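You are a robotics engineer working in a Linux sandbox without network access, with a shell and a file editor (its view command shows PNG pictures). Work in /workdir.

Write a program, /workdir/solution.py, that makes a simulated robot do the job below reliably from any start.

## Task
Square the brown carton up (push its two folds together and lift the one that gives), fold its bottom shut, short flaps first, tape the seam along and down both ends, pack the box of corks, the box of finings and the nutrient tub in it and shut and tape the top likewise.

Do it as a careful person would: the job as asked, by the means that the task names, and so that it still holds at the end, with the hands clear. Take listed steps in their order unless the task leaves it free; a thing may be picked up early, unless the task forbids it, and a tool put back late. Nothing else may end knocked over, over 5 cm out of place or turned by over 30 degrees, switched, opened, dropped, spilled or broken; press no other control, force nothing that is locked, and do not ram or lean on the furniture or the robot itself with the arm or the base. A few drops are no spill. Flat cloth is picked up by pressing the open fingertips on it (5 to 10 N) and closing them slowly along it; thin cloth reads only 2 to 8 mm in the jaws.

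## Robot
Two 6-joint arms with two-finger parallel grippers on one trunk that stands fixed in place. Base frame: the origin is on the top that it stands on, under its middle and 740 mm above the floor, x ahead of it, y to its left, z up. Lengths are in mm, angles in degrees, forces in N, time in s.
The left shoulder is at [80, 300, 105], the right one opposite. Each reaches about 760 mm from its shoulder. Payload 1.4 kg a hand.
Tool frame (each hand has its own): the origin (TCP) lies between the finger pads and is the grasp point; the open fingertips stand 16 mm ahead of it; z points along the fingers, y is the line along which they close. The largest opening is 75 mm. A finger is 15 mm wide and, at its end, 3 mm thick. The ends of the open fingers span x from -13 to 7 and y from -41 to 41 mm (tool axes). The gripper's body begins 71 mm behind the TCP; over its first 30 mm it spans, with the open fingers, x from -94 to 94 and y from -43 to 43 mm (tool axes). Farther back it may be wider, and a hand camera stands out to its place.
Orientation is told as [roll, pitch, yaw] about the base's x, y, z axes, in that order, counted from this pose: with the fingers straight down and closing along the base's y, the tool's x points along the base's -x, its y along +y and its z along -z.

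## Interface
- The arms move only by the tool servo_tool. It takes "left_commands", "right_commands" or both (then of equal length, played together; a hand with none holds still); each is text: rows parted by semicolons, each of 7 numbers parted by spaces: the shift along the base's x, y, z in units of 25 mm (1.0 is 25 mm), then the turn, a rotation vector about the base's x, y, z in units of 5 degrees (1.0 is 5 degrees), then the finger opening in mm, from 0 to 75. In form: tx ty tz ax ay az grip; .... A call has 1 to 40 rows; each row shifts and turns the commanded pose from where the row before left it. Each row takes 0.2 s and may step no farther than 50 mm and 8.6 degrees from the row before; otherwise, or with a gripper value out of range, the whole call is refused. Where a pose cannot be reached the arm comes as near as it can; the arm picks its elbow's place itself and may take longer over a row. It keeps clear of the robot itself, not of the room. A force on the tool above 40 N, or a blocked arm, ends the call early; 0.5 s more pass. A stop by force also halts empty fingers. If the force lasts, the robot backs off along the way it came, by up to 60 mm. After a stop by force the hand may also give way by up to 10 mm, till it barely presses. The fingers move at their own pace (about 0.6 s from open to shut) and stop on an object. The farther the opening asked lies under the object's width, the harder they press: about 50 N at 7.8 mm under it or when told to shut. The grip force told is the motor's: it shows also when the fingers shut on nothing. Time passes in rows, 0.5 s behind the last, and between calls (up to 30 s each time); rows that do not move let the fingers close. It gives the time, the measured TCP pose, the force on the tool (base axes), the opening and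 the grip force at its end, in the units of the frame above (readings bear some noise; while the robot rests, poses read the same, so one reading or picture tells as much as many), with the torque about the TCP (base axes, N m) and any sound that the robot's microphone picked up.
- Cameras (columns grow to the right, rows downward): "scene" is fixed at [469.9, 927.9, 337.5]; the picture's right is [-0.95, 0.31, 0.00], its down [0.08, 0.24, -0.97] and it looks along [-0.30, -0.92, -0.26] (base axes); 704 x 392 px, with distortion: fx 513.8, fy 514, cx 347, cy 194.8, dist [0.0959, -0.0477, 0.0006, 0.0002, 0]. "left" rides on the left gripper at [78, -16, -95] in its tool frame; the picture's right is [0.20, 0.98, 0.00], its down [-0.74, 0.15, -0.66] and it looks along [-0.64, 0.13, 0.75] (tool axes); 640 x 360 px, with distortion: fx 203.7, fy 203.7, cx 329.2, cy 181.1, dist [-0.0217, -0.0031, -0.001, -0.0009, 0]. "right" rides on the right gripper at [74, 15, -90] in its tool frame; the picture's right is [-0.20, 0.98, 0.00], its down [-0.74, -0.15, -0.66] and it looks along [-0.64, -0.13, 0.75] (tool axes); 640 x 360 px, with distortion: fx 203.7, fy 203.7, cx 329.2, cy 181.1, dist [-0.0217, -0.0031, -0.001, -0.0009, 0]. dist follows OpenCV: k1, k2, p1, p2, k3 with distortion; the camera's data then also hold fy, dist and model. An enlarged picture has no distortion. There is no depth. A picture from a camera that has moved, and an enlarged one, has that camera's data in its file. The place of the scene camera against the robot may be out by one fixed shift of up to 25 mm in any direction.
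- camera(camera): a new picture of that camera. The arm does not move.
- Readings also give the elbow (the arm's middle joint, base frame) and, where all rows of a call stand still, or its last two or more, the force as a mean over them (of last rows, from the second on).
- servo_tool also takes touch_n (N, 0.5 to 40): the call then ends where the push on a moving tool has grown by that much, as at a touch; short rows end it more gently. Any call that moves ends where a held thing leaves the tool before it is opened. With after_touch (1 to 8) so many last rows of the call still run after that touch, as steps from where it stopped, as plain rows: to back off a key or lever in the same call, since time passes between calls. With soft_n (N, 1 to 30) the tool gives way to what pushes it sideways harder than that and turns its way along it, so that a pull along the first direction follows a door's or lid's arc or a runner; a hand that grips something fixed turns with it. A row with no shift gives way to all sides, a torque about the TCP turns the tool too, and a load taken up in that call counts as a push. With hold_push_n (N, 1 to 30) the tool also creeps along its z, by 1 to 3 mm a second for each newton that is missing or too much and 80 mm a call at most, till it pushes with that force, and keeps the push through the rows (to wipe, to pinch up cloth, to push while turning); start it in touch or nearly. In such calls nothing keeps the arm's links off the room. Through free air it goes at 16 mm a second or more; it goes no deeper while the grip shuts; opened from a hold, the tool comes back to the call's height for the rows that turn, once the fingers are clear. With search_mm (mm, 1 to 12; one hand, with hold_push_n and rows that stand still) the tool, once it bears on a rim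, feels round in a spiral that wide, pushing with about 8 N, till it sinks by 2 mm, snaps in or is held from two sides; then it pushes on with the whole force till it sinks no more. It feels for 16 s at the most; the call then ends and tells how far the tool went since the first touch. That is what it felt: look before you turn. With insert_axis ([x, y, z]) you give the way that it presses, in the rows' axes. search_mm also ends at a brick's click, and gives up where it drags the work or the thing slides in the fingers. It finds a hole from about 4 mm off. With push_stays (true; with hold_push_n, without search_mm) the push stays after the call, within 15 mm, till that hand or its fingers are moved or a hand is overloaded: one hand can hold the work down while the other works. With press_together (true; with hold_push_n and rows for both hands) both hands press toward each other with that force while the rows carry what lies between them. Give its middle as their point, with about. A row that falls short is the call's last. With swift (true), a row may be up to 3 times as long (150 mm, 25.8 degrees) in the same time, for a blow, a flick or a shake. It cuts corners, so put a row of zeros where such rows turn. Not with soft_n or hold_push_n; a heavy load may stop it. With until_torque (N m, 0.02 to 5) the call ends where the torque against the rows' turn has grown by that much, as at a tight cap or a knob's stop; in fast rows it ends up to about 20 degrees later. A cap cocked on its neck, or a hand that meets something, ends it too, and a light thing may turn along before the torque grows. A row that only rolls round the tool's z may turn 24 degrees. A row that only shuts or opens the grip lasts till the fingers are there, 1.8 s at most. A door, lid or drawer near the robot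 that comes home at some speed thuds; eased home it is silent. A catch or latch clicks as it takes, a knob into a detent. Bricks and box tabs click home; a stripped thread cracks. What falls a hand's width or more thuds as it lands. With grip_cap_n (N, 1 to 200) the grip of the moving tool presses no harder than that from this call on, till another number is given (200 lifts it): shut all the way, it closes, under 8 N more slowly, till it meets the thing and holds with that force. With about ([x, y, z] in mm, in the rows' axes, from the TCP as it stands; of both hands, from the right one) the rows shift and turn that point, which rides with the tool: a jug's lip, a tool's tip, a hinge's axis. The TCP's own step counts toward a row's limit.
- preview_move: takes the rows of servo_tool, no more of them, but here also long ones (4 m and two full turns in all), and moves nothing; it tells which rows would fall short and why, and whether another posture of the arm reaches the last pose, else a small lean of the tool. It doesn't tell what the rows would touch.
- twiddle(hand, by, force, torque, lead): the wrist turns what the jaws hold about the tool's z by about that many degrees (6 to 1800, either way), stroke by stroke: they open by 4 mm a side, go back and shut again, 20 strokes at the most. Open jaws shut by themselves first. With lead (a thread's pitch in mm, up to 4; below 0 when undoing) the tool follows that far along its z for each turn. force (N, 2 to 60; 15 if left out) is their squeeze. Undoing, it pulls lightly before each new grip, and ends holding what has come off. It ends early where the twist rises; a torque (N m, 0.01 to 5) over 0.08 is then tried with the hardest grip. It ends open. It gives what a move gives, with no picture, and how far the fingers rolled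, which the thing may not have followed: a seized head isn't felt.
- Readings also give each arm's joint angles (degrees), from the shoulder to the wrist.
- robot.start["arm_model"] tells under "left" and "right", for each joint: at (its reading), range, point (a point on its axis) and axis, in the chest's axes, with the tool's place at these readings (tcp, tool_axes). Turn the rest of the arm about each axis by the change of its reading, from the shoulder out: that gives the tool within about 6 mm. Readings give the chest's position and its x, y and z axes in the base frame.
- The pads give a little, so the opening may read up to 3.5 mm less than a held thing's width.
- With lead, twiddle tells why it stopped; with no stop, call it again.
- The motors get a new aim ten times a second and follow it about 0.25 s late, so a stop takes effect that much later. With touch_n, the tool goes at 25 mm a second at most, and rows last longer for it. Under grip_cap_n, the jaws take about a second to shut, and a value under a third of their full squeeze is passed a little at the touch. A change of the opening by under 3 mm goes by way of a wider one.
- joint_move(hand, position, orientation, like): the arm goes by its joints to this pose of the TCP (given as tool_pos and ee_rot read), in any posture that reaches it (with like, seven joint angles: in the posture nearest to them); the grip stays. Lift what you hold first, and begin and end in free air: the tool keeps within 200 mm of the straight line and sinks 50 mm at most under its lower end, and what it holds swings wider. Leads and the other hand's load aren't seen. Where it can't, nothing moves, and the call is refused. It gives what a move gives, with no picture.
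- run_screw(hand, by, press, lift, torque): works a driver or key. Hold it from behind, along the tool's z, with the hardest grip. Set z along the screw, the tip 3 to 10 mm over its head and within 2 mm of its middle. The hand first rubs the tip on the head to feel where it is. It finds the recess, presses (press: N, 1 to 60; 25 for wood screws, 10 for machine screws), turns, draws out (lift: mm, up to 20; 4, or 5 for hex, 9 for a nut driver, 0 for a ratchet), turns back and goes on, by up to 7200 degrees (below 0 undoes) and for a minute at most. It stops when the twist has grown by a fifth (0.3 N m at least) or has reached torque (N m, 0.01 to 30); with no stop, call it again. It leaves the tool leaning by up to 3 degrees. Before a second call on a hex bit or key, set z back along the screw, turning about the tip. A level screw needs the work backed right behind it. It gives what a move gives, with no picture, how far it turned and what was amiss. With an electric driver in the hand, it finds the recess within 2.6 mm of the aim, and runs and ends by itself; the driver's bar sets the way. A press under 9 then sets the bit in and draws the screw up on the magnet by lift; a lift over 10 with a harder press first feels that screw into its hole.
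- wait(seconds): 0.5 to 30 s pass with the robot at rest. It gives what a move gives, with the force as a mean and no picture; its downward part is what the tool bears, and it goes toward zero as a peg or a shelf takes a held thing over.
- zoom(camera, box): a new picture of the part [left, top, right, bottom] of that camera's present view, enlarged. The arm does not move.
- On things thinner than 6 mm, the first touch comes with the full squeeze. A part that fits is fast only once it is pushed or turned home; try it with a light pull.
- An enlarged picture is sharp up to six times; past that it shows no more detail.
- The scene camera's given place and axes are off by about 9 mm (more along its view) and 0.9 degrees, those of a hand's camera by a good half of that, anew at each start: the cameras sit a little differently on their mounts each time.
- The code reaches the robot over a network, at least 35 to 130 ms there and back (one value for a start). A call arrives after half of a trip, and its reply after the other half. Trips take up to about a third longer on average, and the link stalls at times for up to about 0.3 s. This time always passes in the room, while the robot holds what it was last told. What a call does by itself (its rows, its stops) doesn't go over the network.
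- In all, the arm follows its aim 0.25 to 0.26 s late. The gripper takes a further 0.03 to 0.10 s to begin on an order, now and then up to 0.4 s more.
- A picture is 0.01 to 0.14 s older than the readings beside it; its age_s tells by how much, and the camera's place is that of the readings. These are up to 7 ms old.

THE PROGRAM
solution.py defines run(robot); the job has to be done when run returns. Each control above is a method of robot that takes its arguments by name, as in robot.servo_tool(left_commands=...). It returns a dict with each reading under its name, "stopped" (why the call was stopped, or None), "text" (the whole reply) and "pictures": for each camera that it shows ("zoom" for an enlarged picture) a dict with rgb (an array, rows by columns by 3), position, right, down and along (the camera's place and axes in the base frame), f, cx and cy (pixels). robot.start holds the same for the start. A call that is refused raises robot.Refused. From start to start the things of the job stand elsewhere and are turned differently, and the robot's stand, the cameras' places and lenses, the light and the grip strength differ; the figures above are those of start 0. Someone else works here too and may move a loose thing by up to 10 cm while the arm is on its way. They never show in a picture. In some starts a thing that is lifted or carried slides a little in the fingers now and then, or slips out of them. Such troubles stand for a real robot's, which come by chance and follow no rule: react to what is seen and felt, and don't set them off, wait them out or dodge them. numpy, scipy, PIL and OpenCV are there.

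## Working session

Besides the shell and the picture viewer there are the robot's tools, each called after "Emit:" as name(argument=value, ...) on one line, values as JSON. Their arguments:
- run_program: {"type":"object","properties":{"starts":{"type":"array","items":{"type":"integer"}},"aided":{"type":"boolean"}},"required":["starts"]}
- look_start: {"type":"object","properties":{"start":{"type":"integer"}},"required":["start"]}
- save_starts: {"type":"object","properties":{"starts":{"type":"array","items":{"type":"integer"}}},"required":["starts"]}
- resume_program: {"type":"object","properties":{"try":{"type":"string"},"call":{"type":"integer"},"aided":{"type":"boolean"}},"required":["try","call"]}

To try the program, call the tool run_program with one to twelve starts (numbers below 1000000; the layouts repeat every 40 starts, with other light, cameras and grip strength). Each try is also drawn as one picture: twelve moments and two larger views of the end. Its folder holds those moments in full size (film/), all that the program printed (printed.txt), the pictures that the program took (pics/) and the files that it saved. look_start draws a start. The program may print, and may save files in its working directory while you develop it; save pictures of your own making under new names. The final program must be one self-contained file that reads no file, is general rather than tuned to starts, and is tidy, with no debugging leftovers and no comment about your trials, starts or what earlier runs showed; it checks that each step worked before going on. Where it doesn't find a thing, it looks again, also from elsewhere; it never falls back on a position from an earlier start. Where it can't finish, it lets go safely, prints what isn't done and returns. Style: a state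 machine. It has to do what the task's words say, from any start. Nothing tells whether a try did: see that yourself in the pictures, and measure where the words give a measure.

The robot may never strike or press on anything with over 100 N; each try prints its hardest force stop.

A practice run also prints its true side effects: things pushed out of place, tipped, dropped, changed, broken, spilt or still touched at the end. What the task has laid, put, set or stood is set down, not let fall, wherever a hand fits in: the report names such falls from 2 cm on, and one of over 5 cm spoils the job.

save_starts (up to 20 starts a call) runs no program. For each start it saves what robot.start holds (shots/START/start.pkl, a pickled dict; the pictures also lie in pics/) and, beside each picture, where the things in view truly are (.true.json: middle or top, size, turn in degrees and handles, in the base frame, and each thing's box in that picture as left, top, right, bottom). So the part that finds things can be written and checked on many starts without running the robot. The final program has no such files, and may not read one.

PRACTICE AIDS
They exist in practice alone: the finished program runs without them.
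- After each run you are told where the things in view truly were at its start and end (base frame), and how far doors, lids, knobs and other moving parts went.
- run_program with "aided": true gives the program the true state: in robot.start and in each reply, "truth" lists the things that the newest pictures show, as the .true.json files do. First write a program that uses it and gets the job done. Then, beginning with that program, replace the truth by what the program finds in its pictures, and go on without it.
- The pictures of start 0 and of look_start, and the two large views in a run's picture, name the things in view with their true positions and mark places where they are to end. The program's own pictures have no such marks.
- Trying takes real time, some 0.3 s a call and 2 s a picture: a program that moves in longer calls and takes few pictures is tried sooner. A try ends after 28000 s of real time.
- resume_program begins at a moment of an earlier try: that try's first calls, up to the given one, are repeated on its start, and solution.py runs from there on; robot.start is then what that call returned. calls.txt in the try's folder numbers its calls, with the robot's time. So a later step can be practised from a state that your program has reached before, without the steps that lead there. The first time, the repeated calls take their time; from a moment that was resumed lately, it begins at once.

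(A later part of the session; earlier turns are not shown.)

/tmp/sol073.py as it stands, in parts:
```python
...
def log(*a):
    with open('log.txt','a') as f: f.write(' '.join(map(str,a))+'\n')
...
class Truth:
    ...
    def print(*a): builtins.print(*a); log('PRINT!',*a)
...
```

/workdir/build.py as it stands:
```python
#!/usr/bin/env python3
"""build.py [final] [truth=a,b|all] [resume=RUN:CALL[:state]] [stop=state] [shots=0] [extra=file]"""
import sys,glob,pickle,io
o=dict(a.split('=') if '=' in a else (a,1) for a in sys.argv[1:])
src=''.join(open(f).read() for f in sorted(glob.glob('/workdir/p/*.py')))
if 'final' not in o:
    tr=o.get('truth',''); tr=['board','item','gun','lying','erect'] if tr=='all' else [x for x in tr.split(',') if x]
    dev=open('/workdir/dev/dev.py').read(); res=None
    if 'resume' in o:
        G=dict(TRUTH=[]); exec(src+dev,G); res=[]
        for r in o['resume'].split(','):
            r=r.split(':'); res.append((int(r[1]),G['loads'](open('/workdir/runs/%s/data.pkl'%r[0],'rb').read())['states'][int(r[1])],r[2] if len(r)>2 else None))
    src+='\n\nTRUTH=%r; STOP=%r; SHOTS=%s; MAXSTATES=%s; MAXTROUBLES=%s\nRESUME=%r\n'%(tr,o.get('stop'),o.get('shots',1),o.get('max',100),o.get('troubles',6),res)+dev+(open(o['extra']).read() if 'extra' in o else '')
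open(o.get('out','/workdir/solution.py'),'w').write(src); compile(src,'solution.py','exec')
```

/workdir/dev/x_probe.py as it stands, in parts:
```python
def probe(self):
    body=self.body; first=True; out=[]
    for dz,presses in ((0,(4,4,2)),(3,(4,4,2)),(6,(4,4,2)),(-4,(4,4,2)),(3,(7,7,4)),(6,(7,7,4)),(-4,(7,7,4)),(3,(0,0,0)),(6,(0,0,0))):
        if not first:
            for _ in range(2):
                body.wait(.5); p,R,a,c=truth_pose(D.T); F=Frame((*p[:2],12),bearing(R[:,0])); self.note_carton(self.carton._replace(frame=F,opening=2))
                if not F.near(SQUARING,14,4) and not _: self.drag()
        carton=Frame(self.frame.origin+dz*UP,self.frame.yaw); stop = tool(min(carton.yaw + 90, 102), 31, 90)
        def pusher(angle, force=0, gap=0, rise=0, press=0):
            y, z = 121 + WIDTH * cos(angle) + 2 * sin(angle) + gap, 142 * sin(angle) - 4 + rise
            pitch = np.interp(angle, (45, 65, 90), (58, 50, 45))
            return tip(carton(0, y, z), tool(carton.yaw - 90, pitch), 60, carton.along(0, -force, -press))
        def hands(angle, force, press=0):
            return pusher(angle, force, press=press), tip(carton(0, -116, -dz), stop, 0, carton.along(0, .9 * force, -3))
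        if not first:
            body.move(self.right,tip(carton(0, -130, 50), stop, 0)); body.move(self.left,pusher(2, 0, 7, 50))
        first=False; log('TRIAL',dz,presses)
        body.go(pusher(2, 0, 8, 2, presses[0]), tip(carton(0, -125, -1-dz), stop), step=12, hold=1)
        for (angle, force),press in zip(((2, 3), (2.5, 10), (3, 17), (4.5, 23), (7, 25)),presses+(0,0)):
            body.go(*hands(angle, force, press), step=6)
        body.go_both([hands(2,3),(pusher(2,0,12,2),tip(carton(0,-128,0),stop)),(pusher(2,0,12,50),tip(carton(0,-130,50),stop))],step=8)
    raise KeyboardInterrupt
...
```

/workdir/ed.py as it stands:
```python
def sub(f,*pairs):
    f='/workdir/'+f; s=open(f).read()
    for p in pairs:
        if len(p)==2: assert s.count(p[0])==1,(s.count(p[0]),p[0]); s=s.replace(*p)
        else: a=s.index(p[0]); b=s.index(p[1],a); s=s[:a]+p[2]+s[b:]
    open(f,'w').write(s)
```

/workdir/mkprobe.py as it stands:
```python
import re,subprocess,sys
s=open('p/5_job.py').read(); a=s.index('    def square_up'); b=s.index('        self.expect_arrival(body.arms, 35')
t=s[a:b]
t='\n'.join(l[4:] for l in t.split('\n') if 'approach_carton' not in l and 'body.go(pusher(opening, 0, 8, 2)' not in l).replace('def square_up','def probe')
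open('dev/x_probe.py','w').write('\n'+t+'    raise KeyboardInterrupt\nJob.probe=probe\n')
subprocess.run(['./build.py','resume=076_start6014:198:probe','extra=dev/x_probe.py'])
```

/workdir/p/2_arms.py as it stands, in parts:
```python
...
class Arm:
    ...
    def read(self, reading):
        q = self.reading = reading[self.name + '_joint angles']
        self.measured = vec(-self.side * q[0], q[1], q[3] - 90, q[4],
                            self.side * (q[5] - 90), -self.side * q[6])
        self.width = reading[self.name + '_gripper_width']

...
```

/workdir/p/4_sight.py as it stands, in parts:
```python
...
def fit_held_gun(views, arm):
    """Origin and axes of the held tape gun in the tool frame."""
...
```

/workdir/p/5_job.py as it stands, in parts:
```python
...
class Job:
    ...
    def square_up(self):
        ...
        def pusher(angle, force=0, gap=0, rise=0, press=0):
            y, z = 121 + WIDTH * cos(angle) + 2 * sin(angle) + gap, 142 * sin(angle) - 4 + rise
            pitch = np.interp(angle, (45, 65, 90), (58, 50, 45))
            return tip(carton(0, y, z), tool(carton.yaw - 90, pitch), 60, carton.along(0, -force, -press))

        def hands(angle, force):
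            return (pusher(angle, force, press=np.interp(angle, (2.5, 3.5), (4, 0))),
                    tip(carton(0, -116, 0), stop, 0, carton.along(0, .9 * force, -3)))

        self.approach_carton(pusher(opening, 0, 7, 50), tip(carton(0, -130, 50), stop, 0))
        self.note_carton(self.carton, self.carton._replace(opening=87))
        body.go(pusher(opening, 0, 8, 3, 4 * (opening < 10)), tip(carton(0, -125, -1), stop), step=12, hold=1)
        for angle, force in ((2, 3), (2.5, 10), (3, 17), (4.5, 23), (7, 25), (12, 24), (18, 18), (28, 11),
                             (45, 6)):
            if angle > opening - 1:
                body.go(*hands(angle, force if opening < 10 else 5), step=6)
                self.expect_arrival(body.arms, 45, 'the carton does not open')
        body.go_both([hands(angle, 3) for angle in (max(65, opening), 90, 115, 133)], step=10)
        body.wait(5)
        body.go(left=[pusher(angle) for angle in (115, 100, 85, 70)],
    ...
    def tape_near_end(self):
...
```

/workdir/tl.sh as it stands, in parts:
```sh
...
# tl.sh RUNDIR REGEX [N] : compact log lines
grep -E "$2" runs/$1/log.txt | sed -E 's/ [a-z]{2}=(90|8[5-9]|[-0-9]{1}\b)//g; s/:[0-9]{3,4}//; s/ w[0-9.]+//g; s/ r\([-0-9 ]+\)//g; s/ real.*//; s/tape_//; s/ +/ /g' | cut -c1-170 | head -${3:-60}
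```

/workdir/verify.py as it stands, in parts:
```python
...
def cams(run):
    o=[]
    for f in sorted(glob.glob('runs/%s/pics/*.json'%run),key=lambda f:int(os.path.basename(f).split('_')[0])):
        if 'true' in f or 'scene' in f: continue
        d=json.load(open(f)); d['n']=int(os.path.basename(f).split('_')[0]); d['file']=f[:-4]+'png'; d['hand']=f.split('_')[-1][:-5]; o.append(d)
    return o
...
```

View /workdir/pics/a.png

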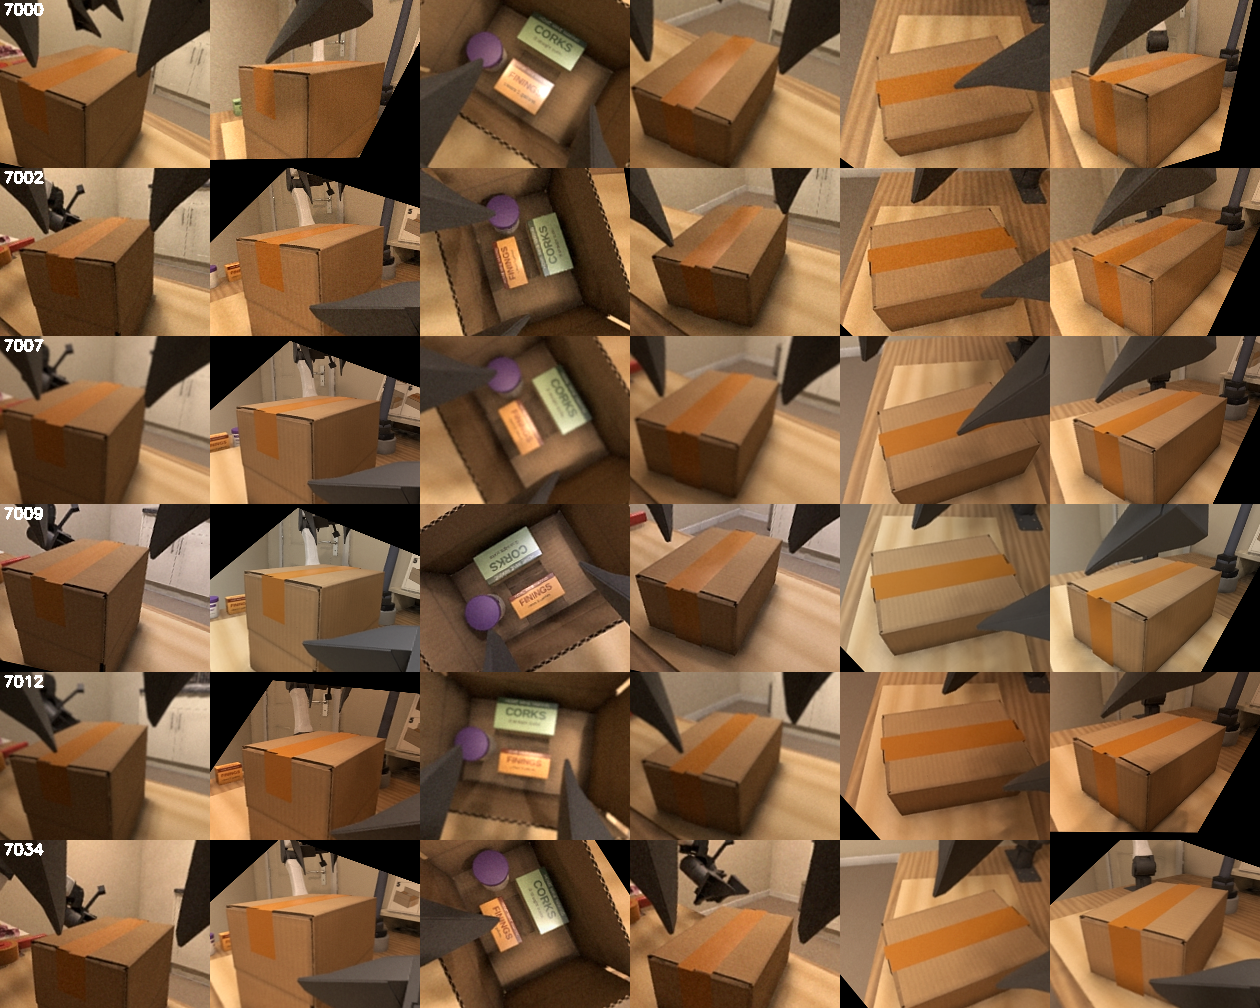

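```bash
cd /workdir; python3 verify.py 081_start70{13,15,17,25,28,30}; python3 - <<'E'
exec(open('verify.py').read().split('rows=[]')[0])
C=[d for d in cams('081_start7034') if 575<d['n']<683]; print([(d['n'],d['hand']) for d in C])
ims=[]
for d in C[-12:]:
    im=cv2.resize(cv2.imread(d['file']),(426,240),interpolation=cv2.INTER_AREA); cv2.putText(im,str(d['n']),(3,14),0,.5,(255,255,255),2); ims.append(im)
while len(ims)%3: ims.append(ims[0]*0)
cv2.imwrite('pics/b.png',np.vstack([np.hstack(ims[i:i+3]) for i in range(0,len(ims),3)]))
E
grep -l "lacks tape" runs/0[6-9]*/printed.txt | xargs grep -H "lacks tape" | tail
```

```text
081_start7013 [410, 666]
081_start7015 [418, 657]
081_start7017 [432, 667]
081_start7025 [416, 650]
081_start7028 [411, 646]
081_start7030 [416, 658]
[(579, 'left'), (582, 'left'), (585, 'left'), (588, 'left'), (593, 'left'), (598, 'left'), (614, 'left'), (636, 'left'), (659, 'left'), (669, 'left'), (670, 'right'), (675, 'left'), (676, 'right'), (680, 'left'), (681, 'right')]
runs/064_start2000/printed.txt:The bottom lacks tape at 1 spots.
runs/066_start3004/printed.txt:The top lacks tape at 16 spots.
runs/066_start3004/printed.txt:The top lacks tape at 13 spots.
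runs/066_start3013/printed.txt:The top lacks tape at 16 spots.
runs/066_start3013/printed.txt:The top lacks tape at 4 spots.
runs/067_start3021/printed.txt:The top lacks tape at 11 spots.
runs/067_start3021/printed.txt:The top lacks tape at 11 spots.
runs/073_start5007/printed.txt:The bottom lacks tape at 3 spots.
runs/073_start5007/printed.txt:The bottom lacks tape at 3 spots.
runs/081_start7034/printed.txt:The top lacks tape at 14 spots.
```

View /workdir/pics/a.png

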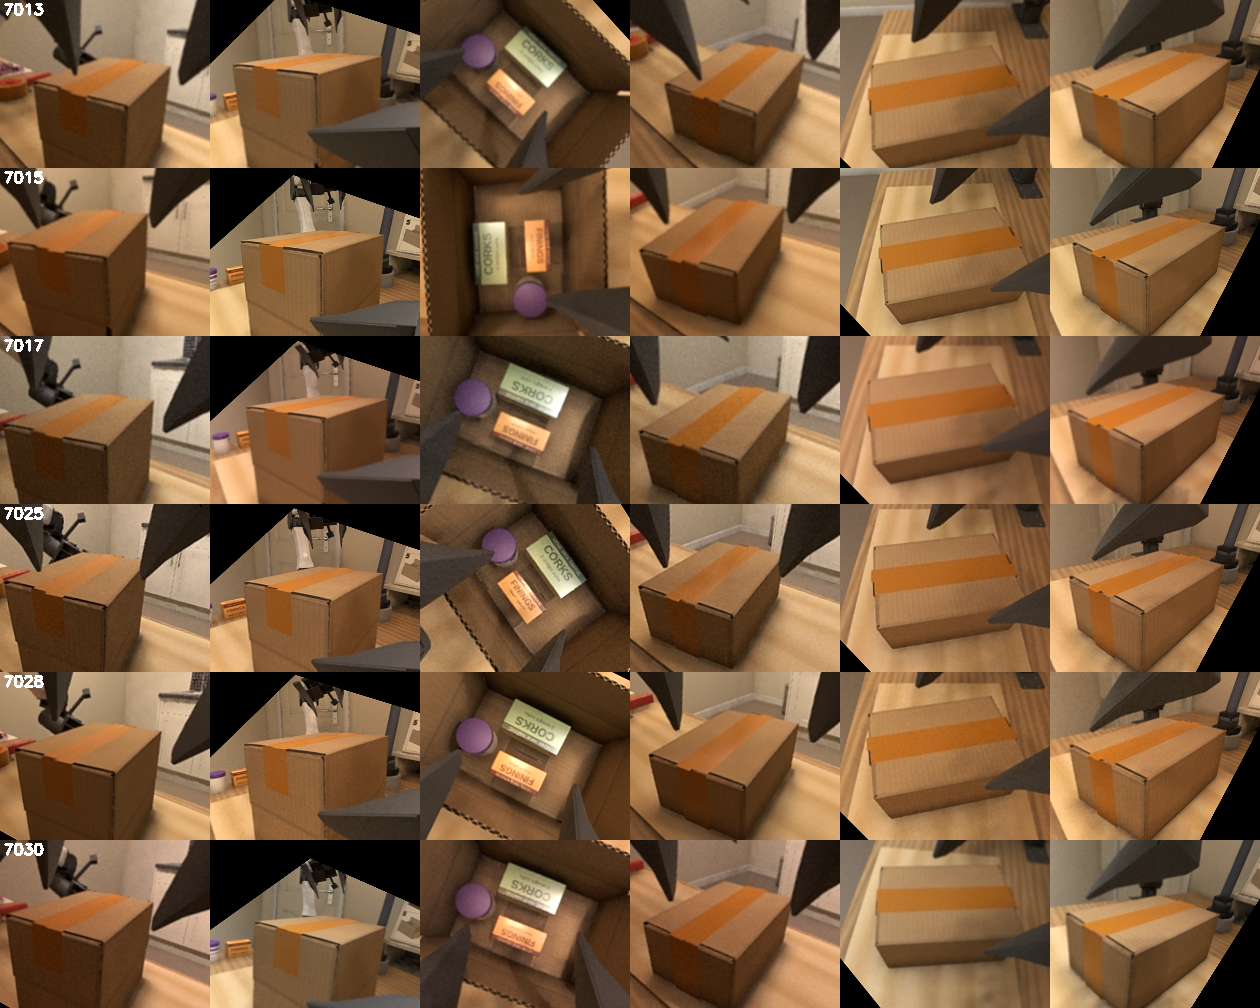

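View /workdir/pics/b.png

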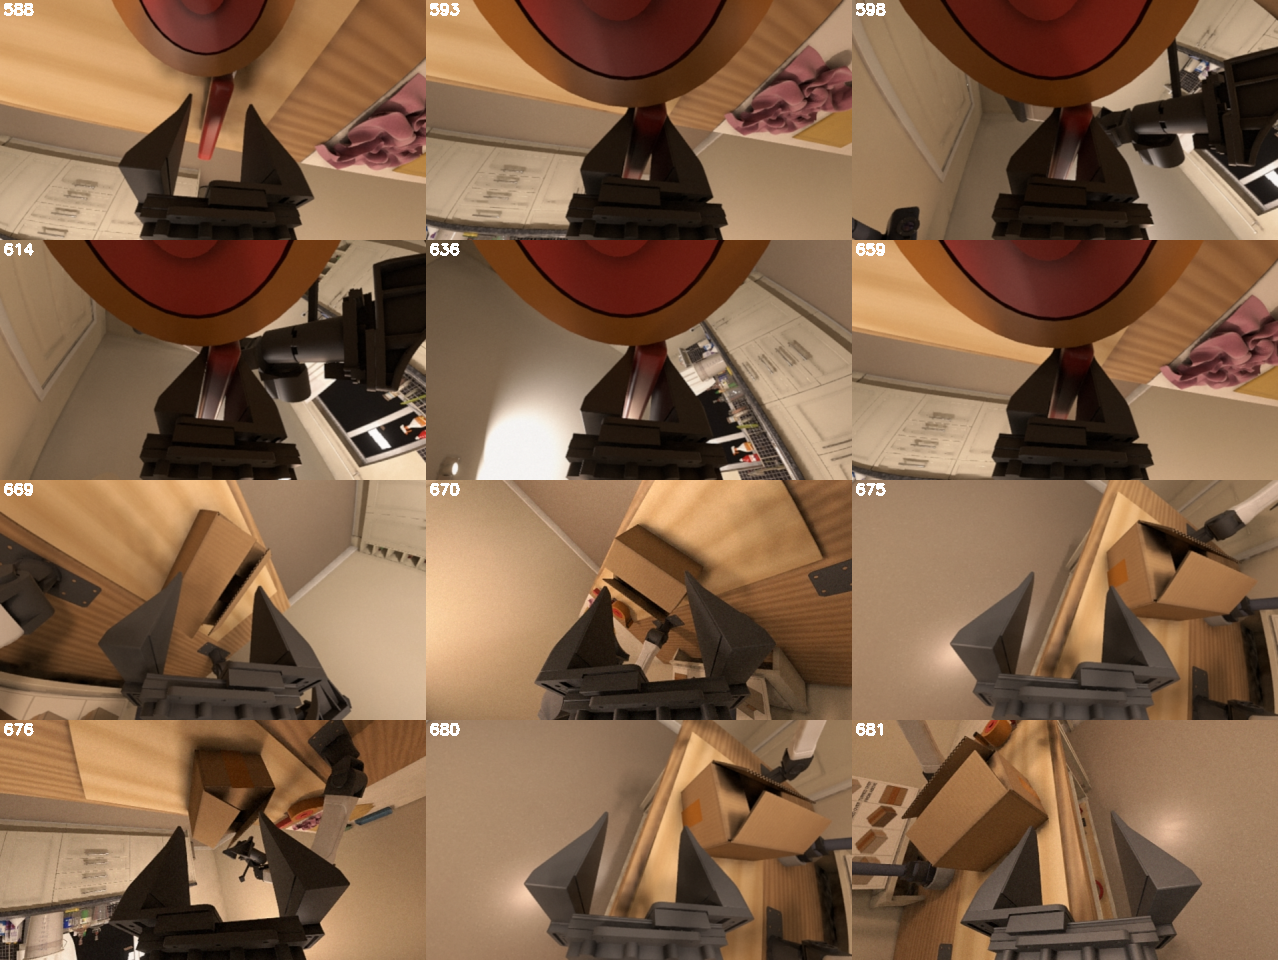

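```bash
cd /workdir; python3 - <<'E'
exec(open('verify.py').read().split('rows=[]')[0])
np.set_printoptions(precision=2,suppress=True)
for r in sorted(glob.glob('runs/081_*')):
    C=[d for d in cams(r[5:]) if d['hand']=='left' and d['n']>300]
    ks=[k for k,d in enumerate(C[:-2]) if all(C[k+j]['along'][2]>.3 for j in range(3))]
    for k in ks[1:]: print(r[-4:],C[k]['n'],C[k+1]['n']-C[k]['n'],C[k+2]['n']-C[k+1]['n'],C[k+3]['n']-C[k+2]['n'],C[k]['position'],np.array(C[k]['along']),C[k+1]['position'],np.array(C[k+1]['along']))
E
grep -A26 "== .* tape_near_end" runs/074_start5031/log.txt | tail -27 | sed -E 's/tape_near_end://; s/ w[0-9.]+//; s/ +/ /g; s/(bb|fb|lb|rb|lw|rw|lt|rt)=[0-9]+ //g' | cut -c1-150
```

```text
7000 857 9 22 22 [136.6, 101.3, 171.0] [ 0.33 -0.72  0.61] [172.1, 107.1, 214.0] [ 0.45 -0.69  0.57]
7002 675 9 22 21 [127.6, 99.9, 177.0] [ 0.39 -0.69  0.6 ] [164.9, 112.4, 220.4] [ 0.5  -0.66  0.56]
7007 666 9 21 22 [151.8, 89.9, 159.1] [ 0.36 -0.74  0.57] [188.4, 96.4, 202.2] [ 0.47 -0.69  0.55]
7009 585 9 23 20 [128.4, 93.1, 179.2] [ 0.32 -0.69  0.65] [166.3, 99.7, 220.9] [ 0.43 -0.67  0.61]
7012 580 9 23 20 [121.1, 101.0, 185.8] [ 0.33 -0.69  0.65] [157.6, 108.2, 224.7] [ 0.43 -0.67  0.6 ]
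7013 595 9 23 21 [141.4, 105.7, 172.5] [ 0.37 -0.72  0.59] [178.5, 110.3, 214.4] [ 0.48 -0.68  0.55]
7015 586 9 24 22 [134.4, 110.1, 175.0] [ 0.32 -0.73  0.61] [170.4, 113.1, 217.2] [ 0.43 -0.7   0.57]
7017 599 9 21 21 [123.7, 97.0, 182.4] [ 0.35 -0.68  0.64] [162.0, 102.6, 223.8] [ 0.46 -0.66  0.59]
7025 581 9 22 20 [125.6, 105.9, 188.2] [ 0.32 -0.69  0.65] [165.3, 110.6, 227.2] [ 0.43 -0.68  0.6 ]
7028 577 9 22 20 [121.0, 95.4, 187.3] [ 0.35 -0.68  0.65] [159.9, 100.9, 228.0] [ 0.46 -0.66  0.59]
7030 583 9 28 20 [126.9, 95.9, 194.4] [ 0.24 -0.66  0.71] [165.7, 103.4, 228.2] [ 0.34 -0.67  0.66]
7034 598 16 22 23 [145.8, 110.3, 167.5] [ 0.38 -0.73  0.57] [179.8, 115.4, 213.3] [ 0.5  -0.68  0.53]
7034 729 10 22 20 [122.3, 96.2, 164.2] [ 0.43 -0.7   0.57] [154.5, 105.0, 206.7] [ 0.55 -0.64  0.54]
== 536 tape_near_end t=1072 real 1652 353MB
 537 2039 R(377 57 115) e(1 -2 -10) r(-1 0 0) F(0 0 -21) f(1 -1 18) | bt=87 ft=90 C(322 56 64) y12 
 538 2040 L(184 29 63) e(1 5 -5) r(1 0 1) | bt=88 ft=90 C(322 56 64) y12 
 # fit_held_gun 186 28 -10 s0.78 0s
 541 2042 L(190 27 61) e(1 2 -1) r(0 -1 0) | bt=88 ft=90 C(322 56 64) y12 
 542 2043 L(198 29 60) e(-1 2 -3) r(1 0 0) F(1 0 0) f(-5 1 -7) R(377 58 116) e(1 -1 -9) r(-1 0 0) w75.0 F(-1 0 -21) f(1 -1 17) | bt=88 ft=90 C(322 56 
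 543 2044 L(199 28 62) e(-5 1 -2) r(0 0 -1) F(3 1 0) f(-6 0 -6) R(377 58 117) e(1 -1 -8) r(-1 0 0) w75.0 F(-1 0 -21) f(2 -1 15) | bt=88 ft=90 C(322 56
 544 2046 L(203 28 63) e(-2 1 0) r(0 0 -1) F(6 1 0) f(-10 -1 -8) R(377 58 117) e(1 -1 -8) r(-1 0 0) w75.0 F(-3 -1 -21) f(4 0 16) | bt=88 ft=90 C(322 5
 545 2046 L(203 29 71) e(-2 2 -5) r(0 0 -1) F(6 1 0) f(-7 -1 -8) | bt=88 ft=90 C(322 56 64) y12 snap, rip 
 546 2046 L(203 30 87) e(-2 3 -5) r(1 1 1) F(6 1 0) f(-8 -1 -7) | bt=88 ft=90 C(322 56 64) y12 rip 
 547 2046 L(204 30 101) e(-1 3 -6) r(1 1 1) F(6 1 0) f(-8 -2 -9) | bt=88 ft=90 C(322 56 64) y12 
 # fit_held_gun 185 27 -10 s0.66 0s
 550 2048 L(202 27 108) e(-3 1 -3) r(0 0 0) F(2 0 0) f(-5 1 -6) R(377 58 116) e(1 -1 -9) r(-1 0 0) w75.0 F(-1 0 -21) f(3 2 18) | bt=88 ft=90 C(322 56 
 551 2049 L(202 24 120) e(0 -2 0) r(0 0 0) F(1 0 0) f(0 1 -7) R(377 58 117) e(1 -1 -8) r(-1 0 0) w75.0 F(-1 0 -21) f(2 -2 16) | bt=88 ft=90 C(322 56 6
 552 2051 L(202 28 139) e(0 0 2) r(0 0 0) R(377 58 116) e(1 -1 -9) r(-1 0 0) w75.0 F(0 0 -21) f(1 0 16) | bt=88 ft=90 C(322 56 64) y12 
 553 2052 L(210 31 137) e(0 1 -1) r(0 0 0) | bt=88 ft=90 C(322 56 64) y12 
 554 2053 L(222 32 139) e(1 -1 -1) r(0 0 0) | bt=88 ft=90 C(322 56 64) y12 
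== 554 tape_seam t=1095 real 1714 353MB
 555 tape_seam:2061 L(224 31 131) e(3 -2 4) r(-1 -1 -1) F(0 0 -3) f(0 -2 2) | bt=90 ft=90 C(322 56 64) y12 rip 
 556 tape_seam:2062 L(225 32 131) e(3 -2 4) r(-1 -1 -1) F(0 0 -7) f(0 -2 4) | bt=90 ft=90 C(322 56 64) y12 
 557 tape_seam:2063 L(230 36 130) e(-4 -3 3) r(-1 0 -1) F(0 0 -8) f(0 -3 3) | bt=90 ft=90 C(322 56 64) y12 rip 
 558 tape_seam:2064 L(242 38 130) e(-7 -3 3) r(0 0 -1) F(0 0 -8) f(-2 0 4) | bt=90 ft=90 C(322 56 64) y12 
 559 tape_seam:2065 L(251 39 131) e(-1 -2 4) r(-1 -1 -1) F(0 0 -4) f(-3 -1 -1) | bt=90 ft=90 C(322 56 64) y12 rip 
 560 tape_seam:2067 R(392 61 146) e(0 1 2) r(0 0 0) | bt=90 ft=90 C(322 56 64) y12 
 561 tape_seam:2068 R(362 4 118) e(-2 0 -1) r(0 2 -1) F(0 0 -14) f(1 0 16) | bt=90 ft=90 C(322 56 64) y12 
 562 tape_seam:2073 L(262 43 130) e(-3 -2 3) r(0 0 -1) F(0 0 -8) f(-3 -1 3) | bt=90 ft=90 C(322 56 64) y12 
 563 tape_seam:2073 L(286 48 130) e(-4 -2 4) r(-1 0 -1) F(0 0 -8) f(-3 1 3) | bt=90 ft=90 C(322 56 64) y12 rip NEAR!4
```

```bash
cd /workdir; python3 - <<'E'
for r,a0,a1 in (('7034',555,600),('7034',688,715)):
    L=[l.split() for l in open('runs/081_start%s/calls.txt'%r)]
    print(' '.join('%s:%s%.1f'%(b[0],b[3][0],float(b[1])-float(a[1])) for a,b in zip(L,L[1:]) if a0<int(b[0])<a1))
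import glob,re,collections
c=collections.Counter()
for f in sorted(glob.glob('runs/07[0-4]_*/log.txt')):
    t=open(f).read()
    for m in re.finditer(r'== \d+ tape_near_end.*?fit_held_gun[^\n]*\n(.*?)fit_held_gun',t,re.S):
        n=m[1].count('tape_near_end:'); c[n]+=1
        if n>9:
            print(f,n)
            for l in m[1].split('\n'): print('  ',re.sub(r'tape_near_end:| w[0-9.]+|R\(.*\||[a-z]{2}=\d+ ','',' '.join(l.split()))[:120])
print(c)
E
```

```text
556:s1.6 557:w1.1 558:c0.1 559:s1.7 560:s1.2 561:s1.8 562:s1.6 563:s1.6 564:s1.2 565:s1.1 566:s0.8 567:s1.0 568:s1.0 569:s1.0 570:s3.2 571:s4.0 572:s2.0 573:s1.8 574:s1.8 575:s2.2 576:s2.2 577:s2.4 578:s2.4 579:w1.1 580:c0.1 581:s1.9 582:s0.8 583:s2.1 584:s1.0 585:s2.2 586:s1.6 587:s1.6 588:s1.0 589:s1.0 590:s1.2 591:s1.4 592:s1.2 593:s1.2 594:s1.8 595:s1.6 596:s1.6 597:s1.6 598:s3.6 599:s4.2
689:s1.2 690:s1.0 691:s3.2 692:s4.0 693:s2.0 694:s1.6 695:s1.8 696:s2.2 697:s2.4 698:s2.2 699:s2.4 700:w1.1 701:c0.1 702:s2.2 703:s2.4 704:s1.0 705:s2.2 706:s1.6 707:s1.7 708:s1.0 709:s1.0 710:s1.2 711:s1.4 712:s1.2 713:s1.2 714:s1.8
Counter({7: 91, 8: 23, 9: 1})
```

```bash
cd /workdir; python3 - <<'E'
for r,a0,a1 in (('7034',536,560),('7034',660,684)):
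    L=[l.split() for l in open('runs/081_start%s/calls.txt'%r)]
    print(' '.join('%s:%s%.1f'%(b[0],b[3][0],float(b[1])-float(a[1])) for a,b in zip(L,L[1:]) if a0<int(b[0])<a1))
E
cat > solution.py <<'E'
def run(robot):
    print('\n'.join(l[:200] for l in robot.start['text'].splitlines() if not l.startswith('chest')))
    for c in ('left','right','scene'):
        r=robot.camera(camera=c)
    c=r['pictures']['scene']
    import numpy as np
    d=np.array((220,40,130))-c['position']; z=d@c['along']; u=c['cx']+c['f']*d@c['right']/z; v=c['cy']+c['f']*d@c['down']/z; w=min(350,c['f']*300/z); h=w*392/704
    u=np.clip(u,w,704-w); v=np.clip(v,h,392-h)
    robot.zoom(camera='scene',box=[int(u-w),int(v-h),int(u+w),int(v+h)])
E
```

```text
537:w1.1 538:c0.0 539:s8.6 540:s1.2 541:s2.7 542:w1.0 543:c0.1 544:s1.8 545:s1.0 546:s1.1 547:s1.5 548:j0.8 549:j0.8 550:s2.3 551:j0.8 552:j0.8 553:s1.8 554:s1.2 555:s1.4 556:s1.6 557:w1.1 558:c0.1 559:s1.7
661:s1.9 662:s1.0 663:s2.0 664:w1.1 665:c0.1 666:s8.8 667:s1.3 668:s2.6 669:w1.1 670:c0.0 671:s1.8 672:s1.2 673:s1.0 674:s1.0 675:s1.0 676:s1.2 677:s1.6 678:s1.6 679:w1.1 680:c0.1 681:s1.8 682:s1.3 683:s1.8
```

```bash
cd /workdir; ./build.py final; python3 - <<'E'
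import glob,re
for f in sorted(glob.glob('runs/06[6-9]_*/log.txt')+glob.glob('runs/07[0-4]_*/log.txt')):
    L=open(f).read().split('\n')
    for i,l in enumerate(L):
        if '>>' in l and 'blocked' in l:
            st=[x for x in L[:i] if x.startswith('==')][-1].split()[2]
            print(f[5:18],st,l[6:120])
            if st=='tape_near_end':
                for x in L[i-2:i]+L[i+1:i+7]: print('      ',re.sub(r'tape_near_end:| w[0-9.]+|R\(.*\||[a-z]{2}=\d+ ','',' '.join(x.split()))[:110])
E
```

```text
066_start3004 tape_near_end stopped in row 2 (right hand): the arm was blocked (hand on something outside); the commanded pose is now the meas
       # fit_held_gun 188 30 -10 s0.87 0s
       571 1896 L(192 31 61) e(2 2 -1) r(0 0 0) | C(320 59 64) y11
       574 1897 L(178 55 29) e(-9 12 -14) r(3 2 0)  C(320 59 64) y11
       PRINT!  a move ended early (stopped in row 2 (right hand): the arm was blocked (hand on something outside); th
       == 575 recover t=1183 real 1835 355MB
       577 free_hand:1399 L(178 55 28) e(0 0 0) r(0 0 0) | C(320 59 64) y11
       578 free_hand:1404 L(181 54 69) e(3 -2 0) r(0 -1 0) | C(320 59 64) y11
       579 free_hand:1404 L(183 54 111) e(5 -2 3) r(-1 -1 0) | C(320 59 64) y11
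066_start3004 tape_near_end stopped in row 2 (right hand): the arm was blocked (hand on something outside); the commanded pose is now the meas
       694 1900 L(250 24 105) e(4 -1 2) r(0 -1 1) F(6 -2 0) f(-10 2 -6) | C(364 -13 64) y-19 rip
       # fit_held_gun 183 30 -9 s0.77 0s
       699 1902 L(245 26 103) e(0 0 -1) r(0 0 0)  C(365 -13 64) y-18
       PRINT!  a move ended early (stopped in row 2 (right hand): the arm was blocked (hand on something outside); th
       == 700 recover t=1428 real 2229 374MB
       702 free_hand:1399 L(246 26 102) e(2 0 0) r(0 0 0) | C(365 -13 64) y-18
       703 free_hand:1404 L(258 6 142) e(-1 1 -1) r(0 1 0) | C(365 -13 64) y-18
       704 free_hand:1404 L(260 5 182) e(1 0 0) r(0 0 0) | C(365 -13 64) y-18
066_start3013 tape_near_end stopped in row 4 (right hand): the arm was blocked (hand on something outside); the commanded pose is now the meas
       680 take_gun:1886 L(177 22 158) e(2 -1 0) r(1 0 0) | C(316 58 64) y12
       == 680 tape_near_end t=1370 real 2109 362MB
       683 1893  C(316 58 64) y12
       PRINT!  a move ended early (stopped in row 4 (right hand): the arm was blocked (hand on something outside); th
       == 684 recover t=1373 real 2118 362MB
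       686 free_hand:1399 L(167 45 130) e(2 2 -2) r(1 -1 0) | C(316 58 64) y12
       687 lay_gun:1595 L(187 554 111) e(0 2 0) r(0 0 0) | C(317 58 64) y12
       688 lay_gun:1596 L(187 555 65) e(1 4 -1) r(1 0 0) | C(317 59 64) y12
067_start3030 tape_near_end stopped in row 8 (left hand): the arm was blocked; the commanded pose is now the measured one
       == 321 tape_near_end t=663 real 959 334MB
       322 1925  C(316 57 138) y13
       326 take_stock:416  C(317 56 138) y13
       326 1926 L(181 40 121) e(1 4 -3) r(1 0 0) | C(317 56 138) y13
       PRINT!  a move ended early (stopped in row 8 (left hand): the arm was blocked; the commanded pose is now the m
       == 327 recover t=671 real 977 334MB
       329 free_hand:1421 L(185 41 121) e(4 1 0) r(0 -1 0) | C(317 56 138) y13
       330 free_hand:1426 L(186 37 160) e(5 -2 4) r(-1 -1 0) | C(317 56 138) y13
067_start3030 tape_near_end stopped in row 8 (left hand): the arm was blocked; the commanded pose is now the measured one
       == 435 tape_near_end t=880 real 1324 345MB
       436 1925  C(312 56 138) y13
       440 take_stock:416  C(312 56 138) y14
       440 1926 L(176 41 120) e(1 4 -3) r(1 0 0) | C(312 56 138) y14
       PRINT!  a move ended early (stopped in row 8 (left hand): the arm was blocked; the commanded pose is now the m
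       == 441 recover t=888 real 1341 345MB
       443 free_hand:1421 L(179 41 120) e(3 1 1) r(0 -1 0) | C(312 56 138) y13
       444 free_hand:1426 L(181 38 159) e(5 -2 5) r(-1 -1 0) | C(312 56 138) y13
067_start3030 tape_near_end stopped in row 8 (left hand): the arm was blocked; the commanded pose is now the measured one
       == 554 tape_near_end t=1110 real 1708 353MB
       555 1925  C(306 58 138) y14
       559 take_stock:416  C(306 57 138) y14
       559 1926 L(174 39 118) e(1 6 -6) r(2 0 0) | C(306 57 138) y14
       PRINT!  a move ended early (stopped in row 8 (left hand): the arm was blocked; the commanded pose is now the m
       == 560 recover t=1117 real 1729 353MB
       562 free_hand:1421 L(178 40 118) e(4 1 0) r(0 -1 1) | C(306 57 138) y14
       563 free_hand:1426 L(180 37 157) e(6 -2 4) r(-1 -1 0) | C(306 57 138) y14
067_start3030 tape_near_end stopped in row 8 (left hand): the arm was blocked; the commanded pose is now the measured one
       == 669 tape_near_end t=1349 real 2050 364MB
       670 1925  C(300 58 138) y14
       674 take_stock:416  C(300 59 138) y14
       674 1926 L(166 39 119) e(2 4 -3) r(1 0 0) | C(300 59 138) y14
       PRINT!  a move ended early (stopped in row 8 (left hand): the arm was blocked; the commanded pose is now the m
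       == 675 recover t=1356 real 2064 364MB
       677 free_hand:1421 L(170 40 119) e(4 1 0) r(0 -1 0) | C(300 59 138) y14
       678 free_hand:1426 L(172 36 159) e(6 -3 5) r(-1 -1 0) | C(300 59 138) y14
067_start3030 take_gun stopped in row 37 (left hand): the arm was blocked; the commanded pose is now the measured one
067_start3030 take_gun stopped in row 37 (left hand): the arm was blocked; the commanded pose is now the measured one
068_start3030 tape_near_end stopped in row 8 (left hand): the arm was blocked; the commanded pose is now the measured one
       == 321 tape_near_end t=0 real 0 83MB
       322 1950  C(316 57 138) y13
       326 take_stock:437  C(317 56 138) y13
       >> stopped in row 6 (left hand): the arm was blocked; the commanded pose is now the measured one
       330 take_stock:437  C(317 55 138) y14
       >> stopped in row 6 (left hand): the arm was blocked; the commanded pose is now the measured one
       334 take_stock:437  C(318 55 138) y14
       334 resume:419 L(182 35 125) e(3 5 -5) r(1 -1 0) | C(318 55 138) y14
068_start3030 tape_near_end stopped in row 6 (left hand): the arm was blocked; the commanded pose is now the measured one
       >> stopped in row 8 (left hand): the arm was blocked; the commanded pose is now the measured one
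       326 take_stock:437  C(317 56 138) y13
       330 take_stock:437  C(317 55 138) y14
       >> stopped in row 6 (left hand): the arm was blocked; the commanded pose is now the measured one
       334 take_stock:437  C(318 55 138) y14
       334 resume:419 L(182 35 125) e(3 5 -5) r(1 -1 0) | C(318 55 138) y14
       334 resume:419 L(182 35 125) e(3 5 -5) r(1 -1 0) | C(318 55 138) y14
       334 1951 L(182 35 125) e(3 5 -5) r(1 -1 0) | C(318 55 138) y14
068_start3030 tape_near_end stopped in row 6 (left hand): the arm was blocked; the commanded pose is now the measured one
       >> stopped in row 6 (left hand): the arm was blocked; the commanded pose is now the measured one
       330 take_stock:437  C(317 55 138) y14
       334 take_stock:437  C(318 55 138) y14
       334 resume:419 L(182 35 125) e(3 5 -5) r(1 -1 0) | C(318 55 138) y14
       334 resume:419 L(182 35 125) e(3 5 -5) r(1 -1 0) | C(318 55 138) y14
       334 1951 L(182 35 125) e(3 5 -5) r(1 -1 0) | C(318 55 138) y14
       PRINT!  a move ended early (stopped in row 6 (left hand): the arm was blocked; the commanded pose is now the m
       == 335 recover t=683 real 45 89MB
068_start3030 tape_near_end stopped in row 8 (left hand): the arm was blocked; the commanded pose is now the measured one
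       == 446 tape_near_end t=902 real 403 295MB
       447 1950  C(311 57 138) y14
       451 take_stock:437  C(313 57 138) y15
       452 resume:419 L(179 19 142) e(2 1 0) r(0 0 0) | C(312 57 138) y15
       452 1951 L(179 19 142) e(2 1 0) r(0 0 0) | C(312 57 138) y15
       # fit_held_gun 188 31 -13 s0.75 0s
       455 1953 L(184 21 137) e(1 1 1) r(0 0 0) | C(312 57 138) y15
       456 1954 L(195 24 138) e(3 2 2) r(0 -1 0) F(1 0 0) f(-2 0 -2)  C(312 57 138) y15
072_start4034 fold_top_shorts stopped in row 4 (right hand): the arm was blocked (hand on something outside); the commanded pose is now the meas
```

```bash
cd /workdir; python3 - <<'E'
from ed import sub
sub('p/5_job.py',('''            return (pusher(angle, force, press=np.interp(angle, (2.5, 3.5), (4, 0))),
''','''            press = np.interp(angle, (2.5, 3.5), (4, 0))
            return (pusher(angle, force, rise=press / 2, press=press),
'''),("pusher(opening, 0, 8, 3, 4 * (opening < 10))","pusher(opening, 0, 8, 2)"))
sub('dev/x_probe.py',("    for dz,presses in","        if not first:\n            for _","    presses=(4,4,2)\n    for dz in (0,-5,-3,3,6,0):\n"),
 ("pusher(angle, force, press=press)","pusher(angle, force, rise=press/2, press=press)"),("pusher(2, 0, 8, 2, presses[0])","pusher(2, 0, 8, 2)"))
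E
./build.py resume=076_start6014:198:probe extra=dev/x_probe.py
```

```text
(no output)
```

Emit:
resume_program(try="075_start6014", call=195, aided=true)

```text
start 6014: the program ran to its end; ended at 489 s after 80 calls; force stops 0; side effects: none; picture: runs/082_start6014/film.png
truly, at the start (base frame, mm): box of corks middle [239.0, -222.0, 37.0], turned 116.0 degrees; brown carton inside top [348.0, 111.0, 91.0], turned -173.0 degrees; box of finings middle [517.0, -118.0, 28.0], turned 90.0 degrees; nutrient tub middle [343.0, -174.0, 44.0], turned -165.0 degrees; brown carton left bottom flap middle [377.0, 156.0, 20.0], turned to 0.0 degrees (shut 90.0, open 0.0); brown carton front bottom flap middle [342.0, 155.0, 14.0], turned to 0.0 degrees (shut 90.0, open 0.0); packing board middle [323.0, 162.0, 6.0], turned 91.0 degrees; red tape gun middle [312.0, 475.0, 41.0], turned -174.0 degrees; brown carton left wall middle [388.0, 71.0, 20.0], turned to 2.0 degrees (shut 90.0, open 0.0); brown carton back bottom flap middle [193.0, 135.0, 23.0], turned to 0.0 degrees (shut 90.0, open 0.0); brown carton front top flap middle [365.0, -21.0, 14.0], turned to 0.0 degrees (shut 90.0, open 0.0); brown carton left top flap middle [399.0, -13.0, 20.0], turned to 0.0 degrees (shut 90.0, open 0.0); brown carton right bottom flap middle [159.0, 127.0, 16.0], turned to -0.0 degrees (shut 90.0, open 0.0); brown carton back top flap middle [216.0, -41.0, 23.0], turned to 0.0 degrees (shut 90.0, open 0.0); brown carton back wall middle [205.0, 47.0, 23.0], turned to 178.0 degrees (shut 90.0, open 0.0)
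truly, at the end (base frame, mm): brown carton middle [345.0, -22.0, 14.0], turned 113.0 degrees; box of corks middle [248.0, -320.0, 25.0], turned -179.0 degrees; brown carton inside top [386.0, -4.0, 91.0], turned 113.0 degrees; box of finings middle [356.0, -320.0, 28.0], turned -179.0 degrees; nutrient tub middle [443.0, -323.0, 32.0], turned -165.0 degrees; brown carton left wall middle [358.0, -54.0, 20.0], turned to 2.0 degrees (shut 90.0, open 0.0); brown carton right wall middle [273.0, 149.0, 16.0], turned to 2.0 degrees (shut 90.0, open 0.0); packing board middle [323.0, 162.0, 6.0], turned 91.0 degrees; brown carton left top flap middle [280.0, -87.0, 20.0], turned to 0.4 degrees (shut 90.0, open 0.0); brown carton right top flap middle [195.0, 116.0, 16.0], turned to 0.0 degrees (shut 90.0, open 0.0); brown carton left bottom flap middle [437.0, -21.0, 20.0], turned to 0.0 degrees (shut 90.0, open 0.0); brown carton back wall middle [287.0, 117.0, 23.0], turned to 178.0 degrees (shut 90.0, open 0.0); brown carton right bottom flap middle [352.0, 182.0, 16.0], turned to 0.0 degrees (shut 90.0, open 0.0); brown carton back top flap middle [205.0, 82.0, 23.0], turned to 0.4 degrees (shut 90.0, open 0.0); brown carton front top flap middle [263.0, -56.0, 14.0], turned to 0.0 degrees (shut 90.0, open 0.0); brown carton back bottom flap middle [369.0, 151.0, 23.0], turned to 0.4 degrees (shut 90.0, open 0.0)
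truly, parts that move: brown carton left bottom flap turns from 90 (shut) to 0 (open) degrees: 0 at the start, 0 to 0 on the way, 0 at the end; brown carton front bottom flap turns from 90 (shut) to 0 (open) degrees: 0 at the start, 0 to 0.1 on the way, 0.1 at the end; brown carton left wall turns from 90 (shut) to 0 (open) degrees: 2 at the start, 2 to 8.4 on the way, 2 at the end; brown carton back bottom flap turns from 90 (shut) to 0 (open) degrees: 0 at the start, 0 to 0.5 on the way, 0.4 at the end; brown carton front top flap turns from 90 (shut) to 0 (open) degrees: 0 at the start, 0 to 0 on the way, 0 at the end; brown carton left top flap turns from 90 (shut) to 0 (open) degrees: 0 at the start, 0 to 0.4 on the way, 0.4 at the end; brown carton right bottom flap turns from 90 (shut) to 0 (open) degrees: -0 at the start, -0.1 to -0 on the way, 0 at the end; brown carton back top flap turns from 90 (shut) to 0 (open) degrees: 0 at the start, 0 to 0.5 on the way, 0.4 at the end
STOPPED at probe
```

```bash
cd /workdir; ./build.py final; grep -v "drag\|#" runs/082_start6014/log.txt | grep "TRIAL\|F(\|PRINT\|>>" | sed -E 's/probe:[0-9]+//; s/ w[0-9.]+//; s/R\(.*\|/|/; s/ r\([^)]*\)//; s/ +/ /g; s/C\(.*//' | cut -c1-110
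```

```text
TRIAL 0 (4, 4, 2)
 200 L(232 212 17) e(3 -3 0) F(1 -3 -4) f(-2 2 0) | lw=2 
 201 L(235 211 18) e(5 -4 0) F(4 -9 -4) f(-3 5 -2) | lw=2 
 202 L(237 209 20) e(7 -6 1) F(7 -15 -2) f(-6 13 -3) | lw=2 
 203 L(238 208 27) e(8 -7 5) F(10 -21 0) f(-8 20 -2) | lw=4 
 204 L(239 207 35) e(8 -7 7) F(11 -23 0) f(-10 22 -2) | lw=8 
TRIAL -5 (4, 4, 2)
 211 L(227 216 16) e(-1 1 4) F(1 -3 -4) f(-3 4 6) | lw=2 
 212 L(235 210 18) e(7 -4 4) F(4 -9 -4) f(-4 8 1) | lw=2 
 213 L(237 210 19) e(9 -5 5) F(7 -15 -2) f(-6 9 -1) | lw=2 
 214 L(238 208 22) e(10 -6 5) F(10 -21 0) f(-9 17 -3) | lw=3 
 215 L(240 208 29) e(11 -6 6) F(11 -23 0) f(-9 18 -2) | lw=5 
TRIAL -3 (4, 4, 2)
 222 L(229 216 16) e(-1 1 2) F(1 -3 -4) f(-4 6 9) | lw=2 
 223 L(235 212 18) e(5 -4 2) F(4 -9 -4) f(-3 9 1) | lw=2 
 224 L(236 210 19) e(6 -5 3) F(7 -15 -2) f(-6 14 -2) | lw=2 
 225 L(237 210 21) e(7 -6 2) F(10 -21 0) f(-9 18 -2) | lw=2 
 226 L(239 209 29) e(8 -6 4) F(10 -23 0) f(-11 19 -2) | lw=5 
TRIAL 3 (4, 4, 2)
 233 L(236 213 22) e(5 -4 2) F(1 -3 -4) f(0 2 1) | lw=2 
 234 L(237 212 23) e(6 -6 1) F(4 -9 -4) f(-3 8 -1) | lw=2 
 235 L(243 206 29) e(11 -12 7) F(7 -16 -2) f(-5 11 1) | lw=2 
 236 L(286 151 87) e(55 -66 63) F(9 -21 0) f(1 0 -2) | lw=2 
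 237 L(291 144 105) e(59 -73 74) F(10 -23 0) f(0 -1 -2) | lw=2 
TRIAL 6 (4, 4, 2)
 253 L(239 226 23) e(2 -4 -1) F(1 -3 -4) f(0 0 0) | lw=2 
 254 L(243 222 24) e(6 -8 0) F(4 -9 -4) f(-2 5 0) | lw=2 
 255 L(253 207 36) e(16 -23 11) F(7 -16 -2) f(1 1 -2) | lw=2 
 256 L(287 167 83) e(50 -62 55) F(9 -21 0) f(1 1 -2) | lw=2 
 257 L(290 159 97) e(52 -70 63) F(10 -23 0) f(0 1 -2) | lw=2 
TRIAL 0 (4, 4, 2)
 273 L(240 223 19) e(4 -5 1) F(1 -3 -4) f(0 1 2) | lw=2 
 274 L(241 222 19) e(4 -6 0) F(4 -9 -4) f(-4 3 -1) | lw=2 
 275 L(242 221 20) e(6 -7 1) F(7 -16 -2) f(-5 12 -2) | lw=2 
 276 L(244 220 27) e(8 -8 5) F(9 -21 0) f(-9 18 -3) | lw=4 
 277 L(247 219 36) e(10 -8 9) F(10 -23 0) f(-9 17 -1) | lw=8 
PRINT! STOPPED at probe
```

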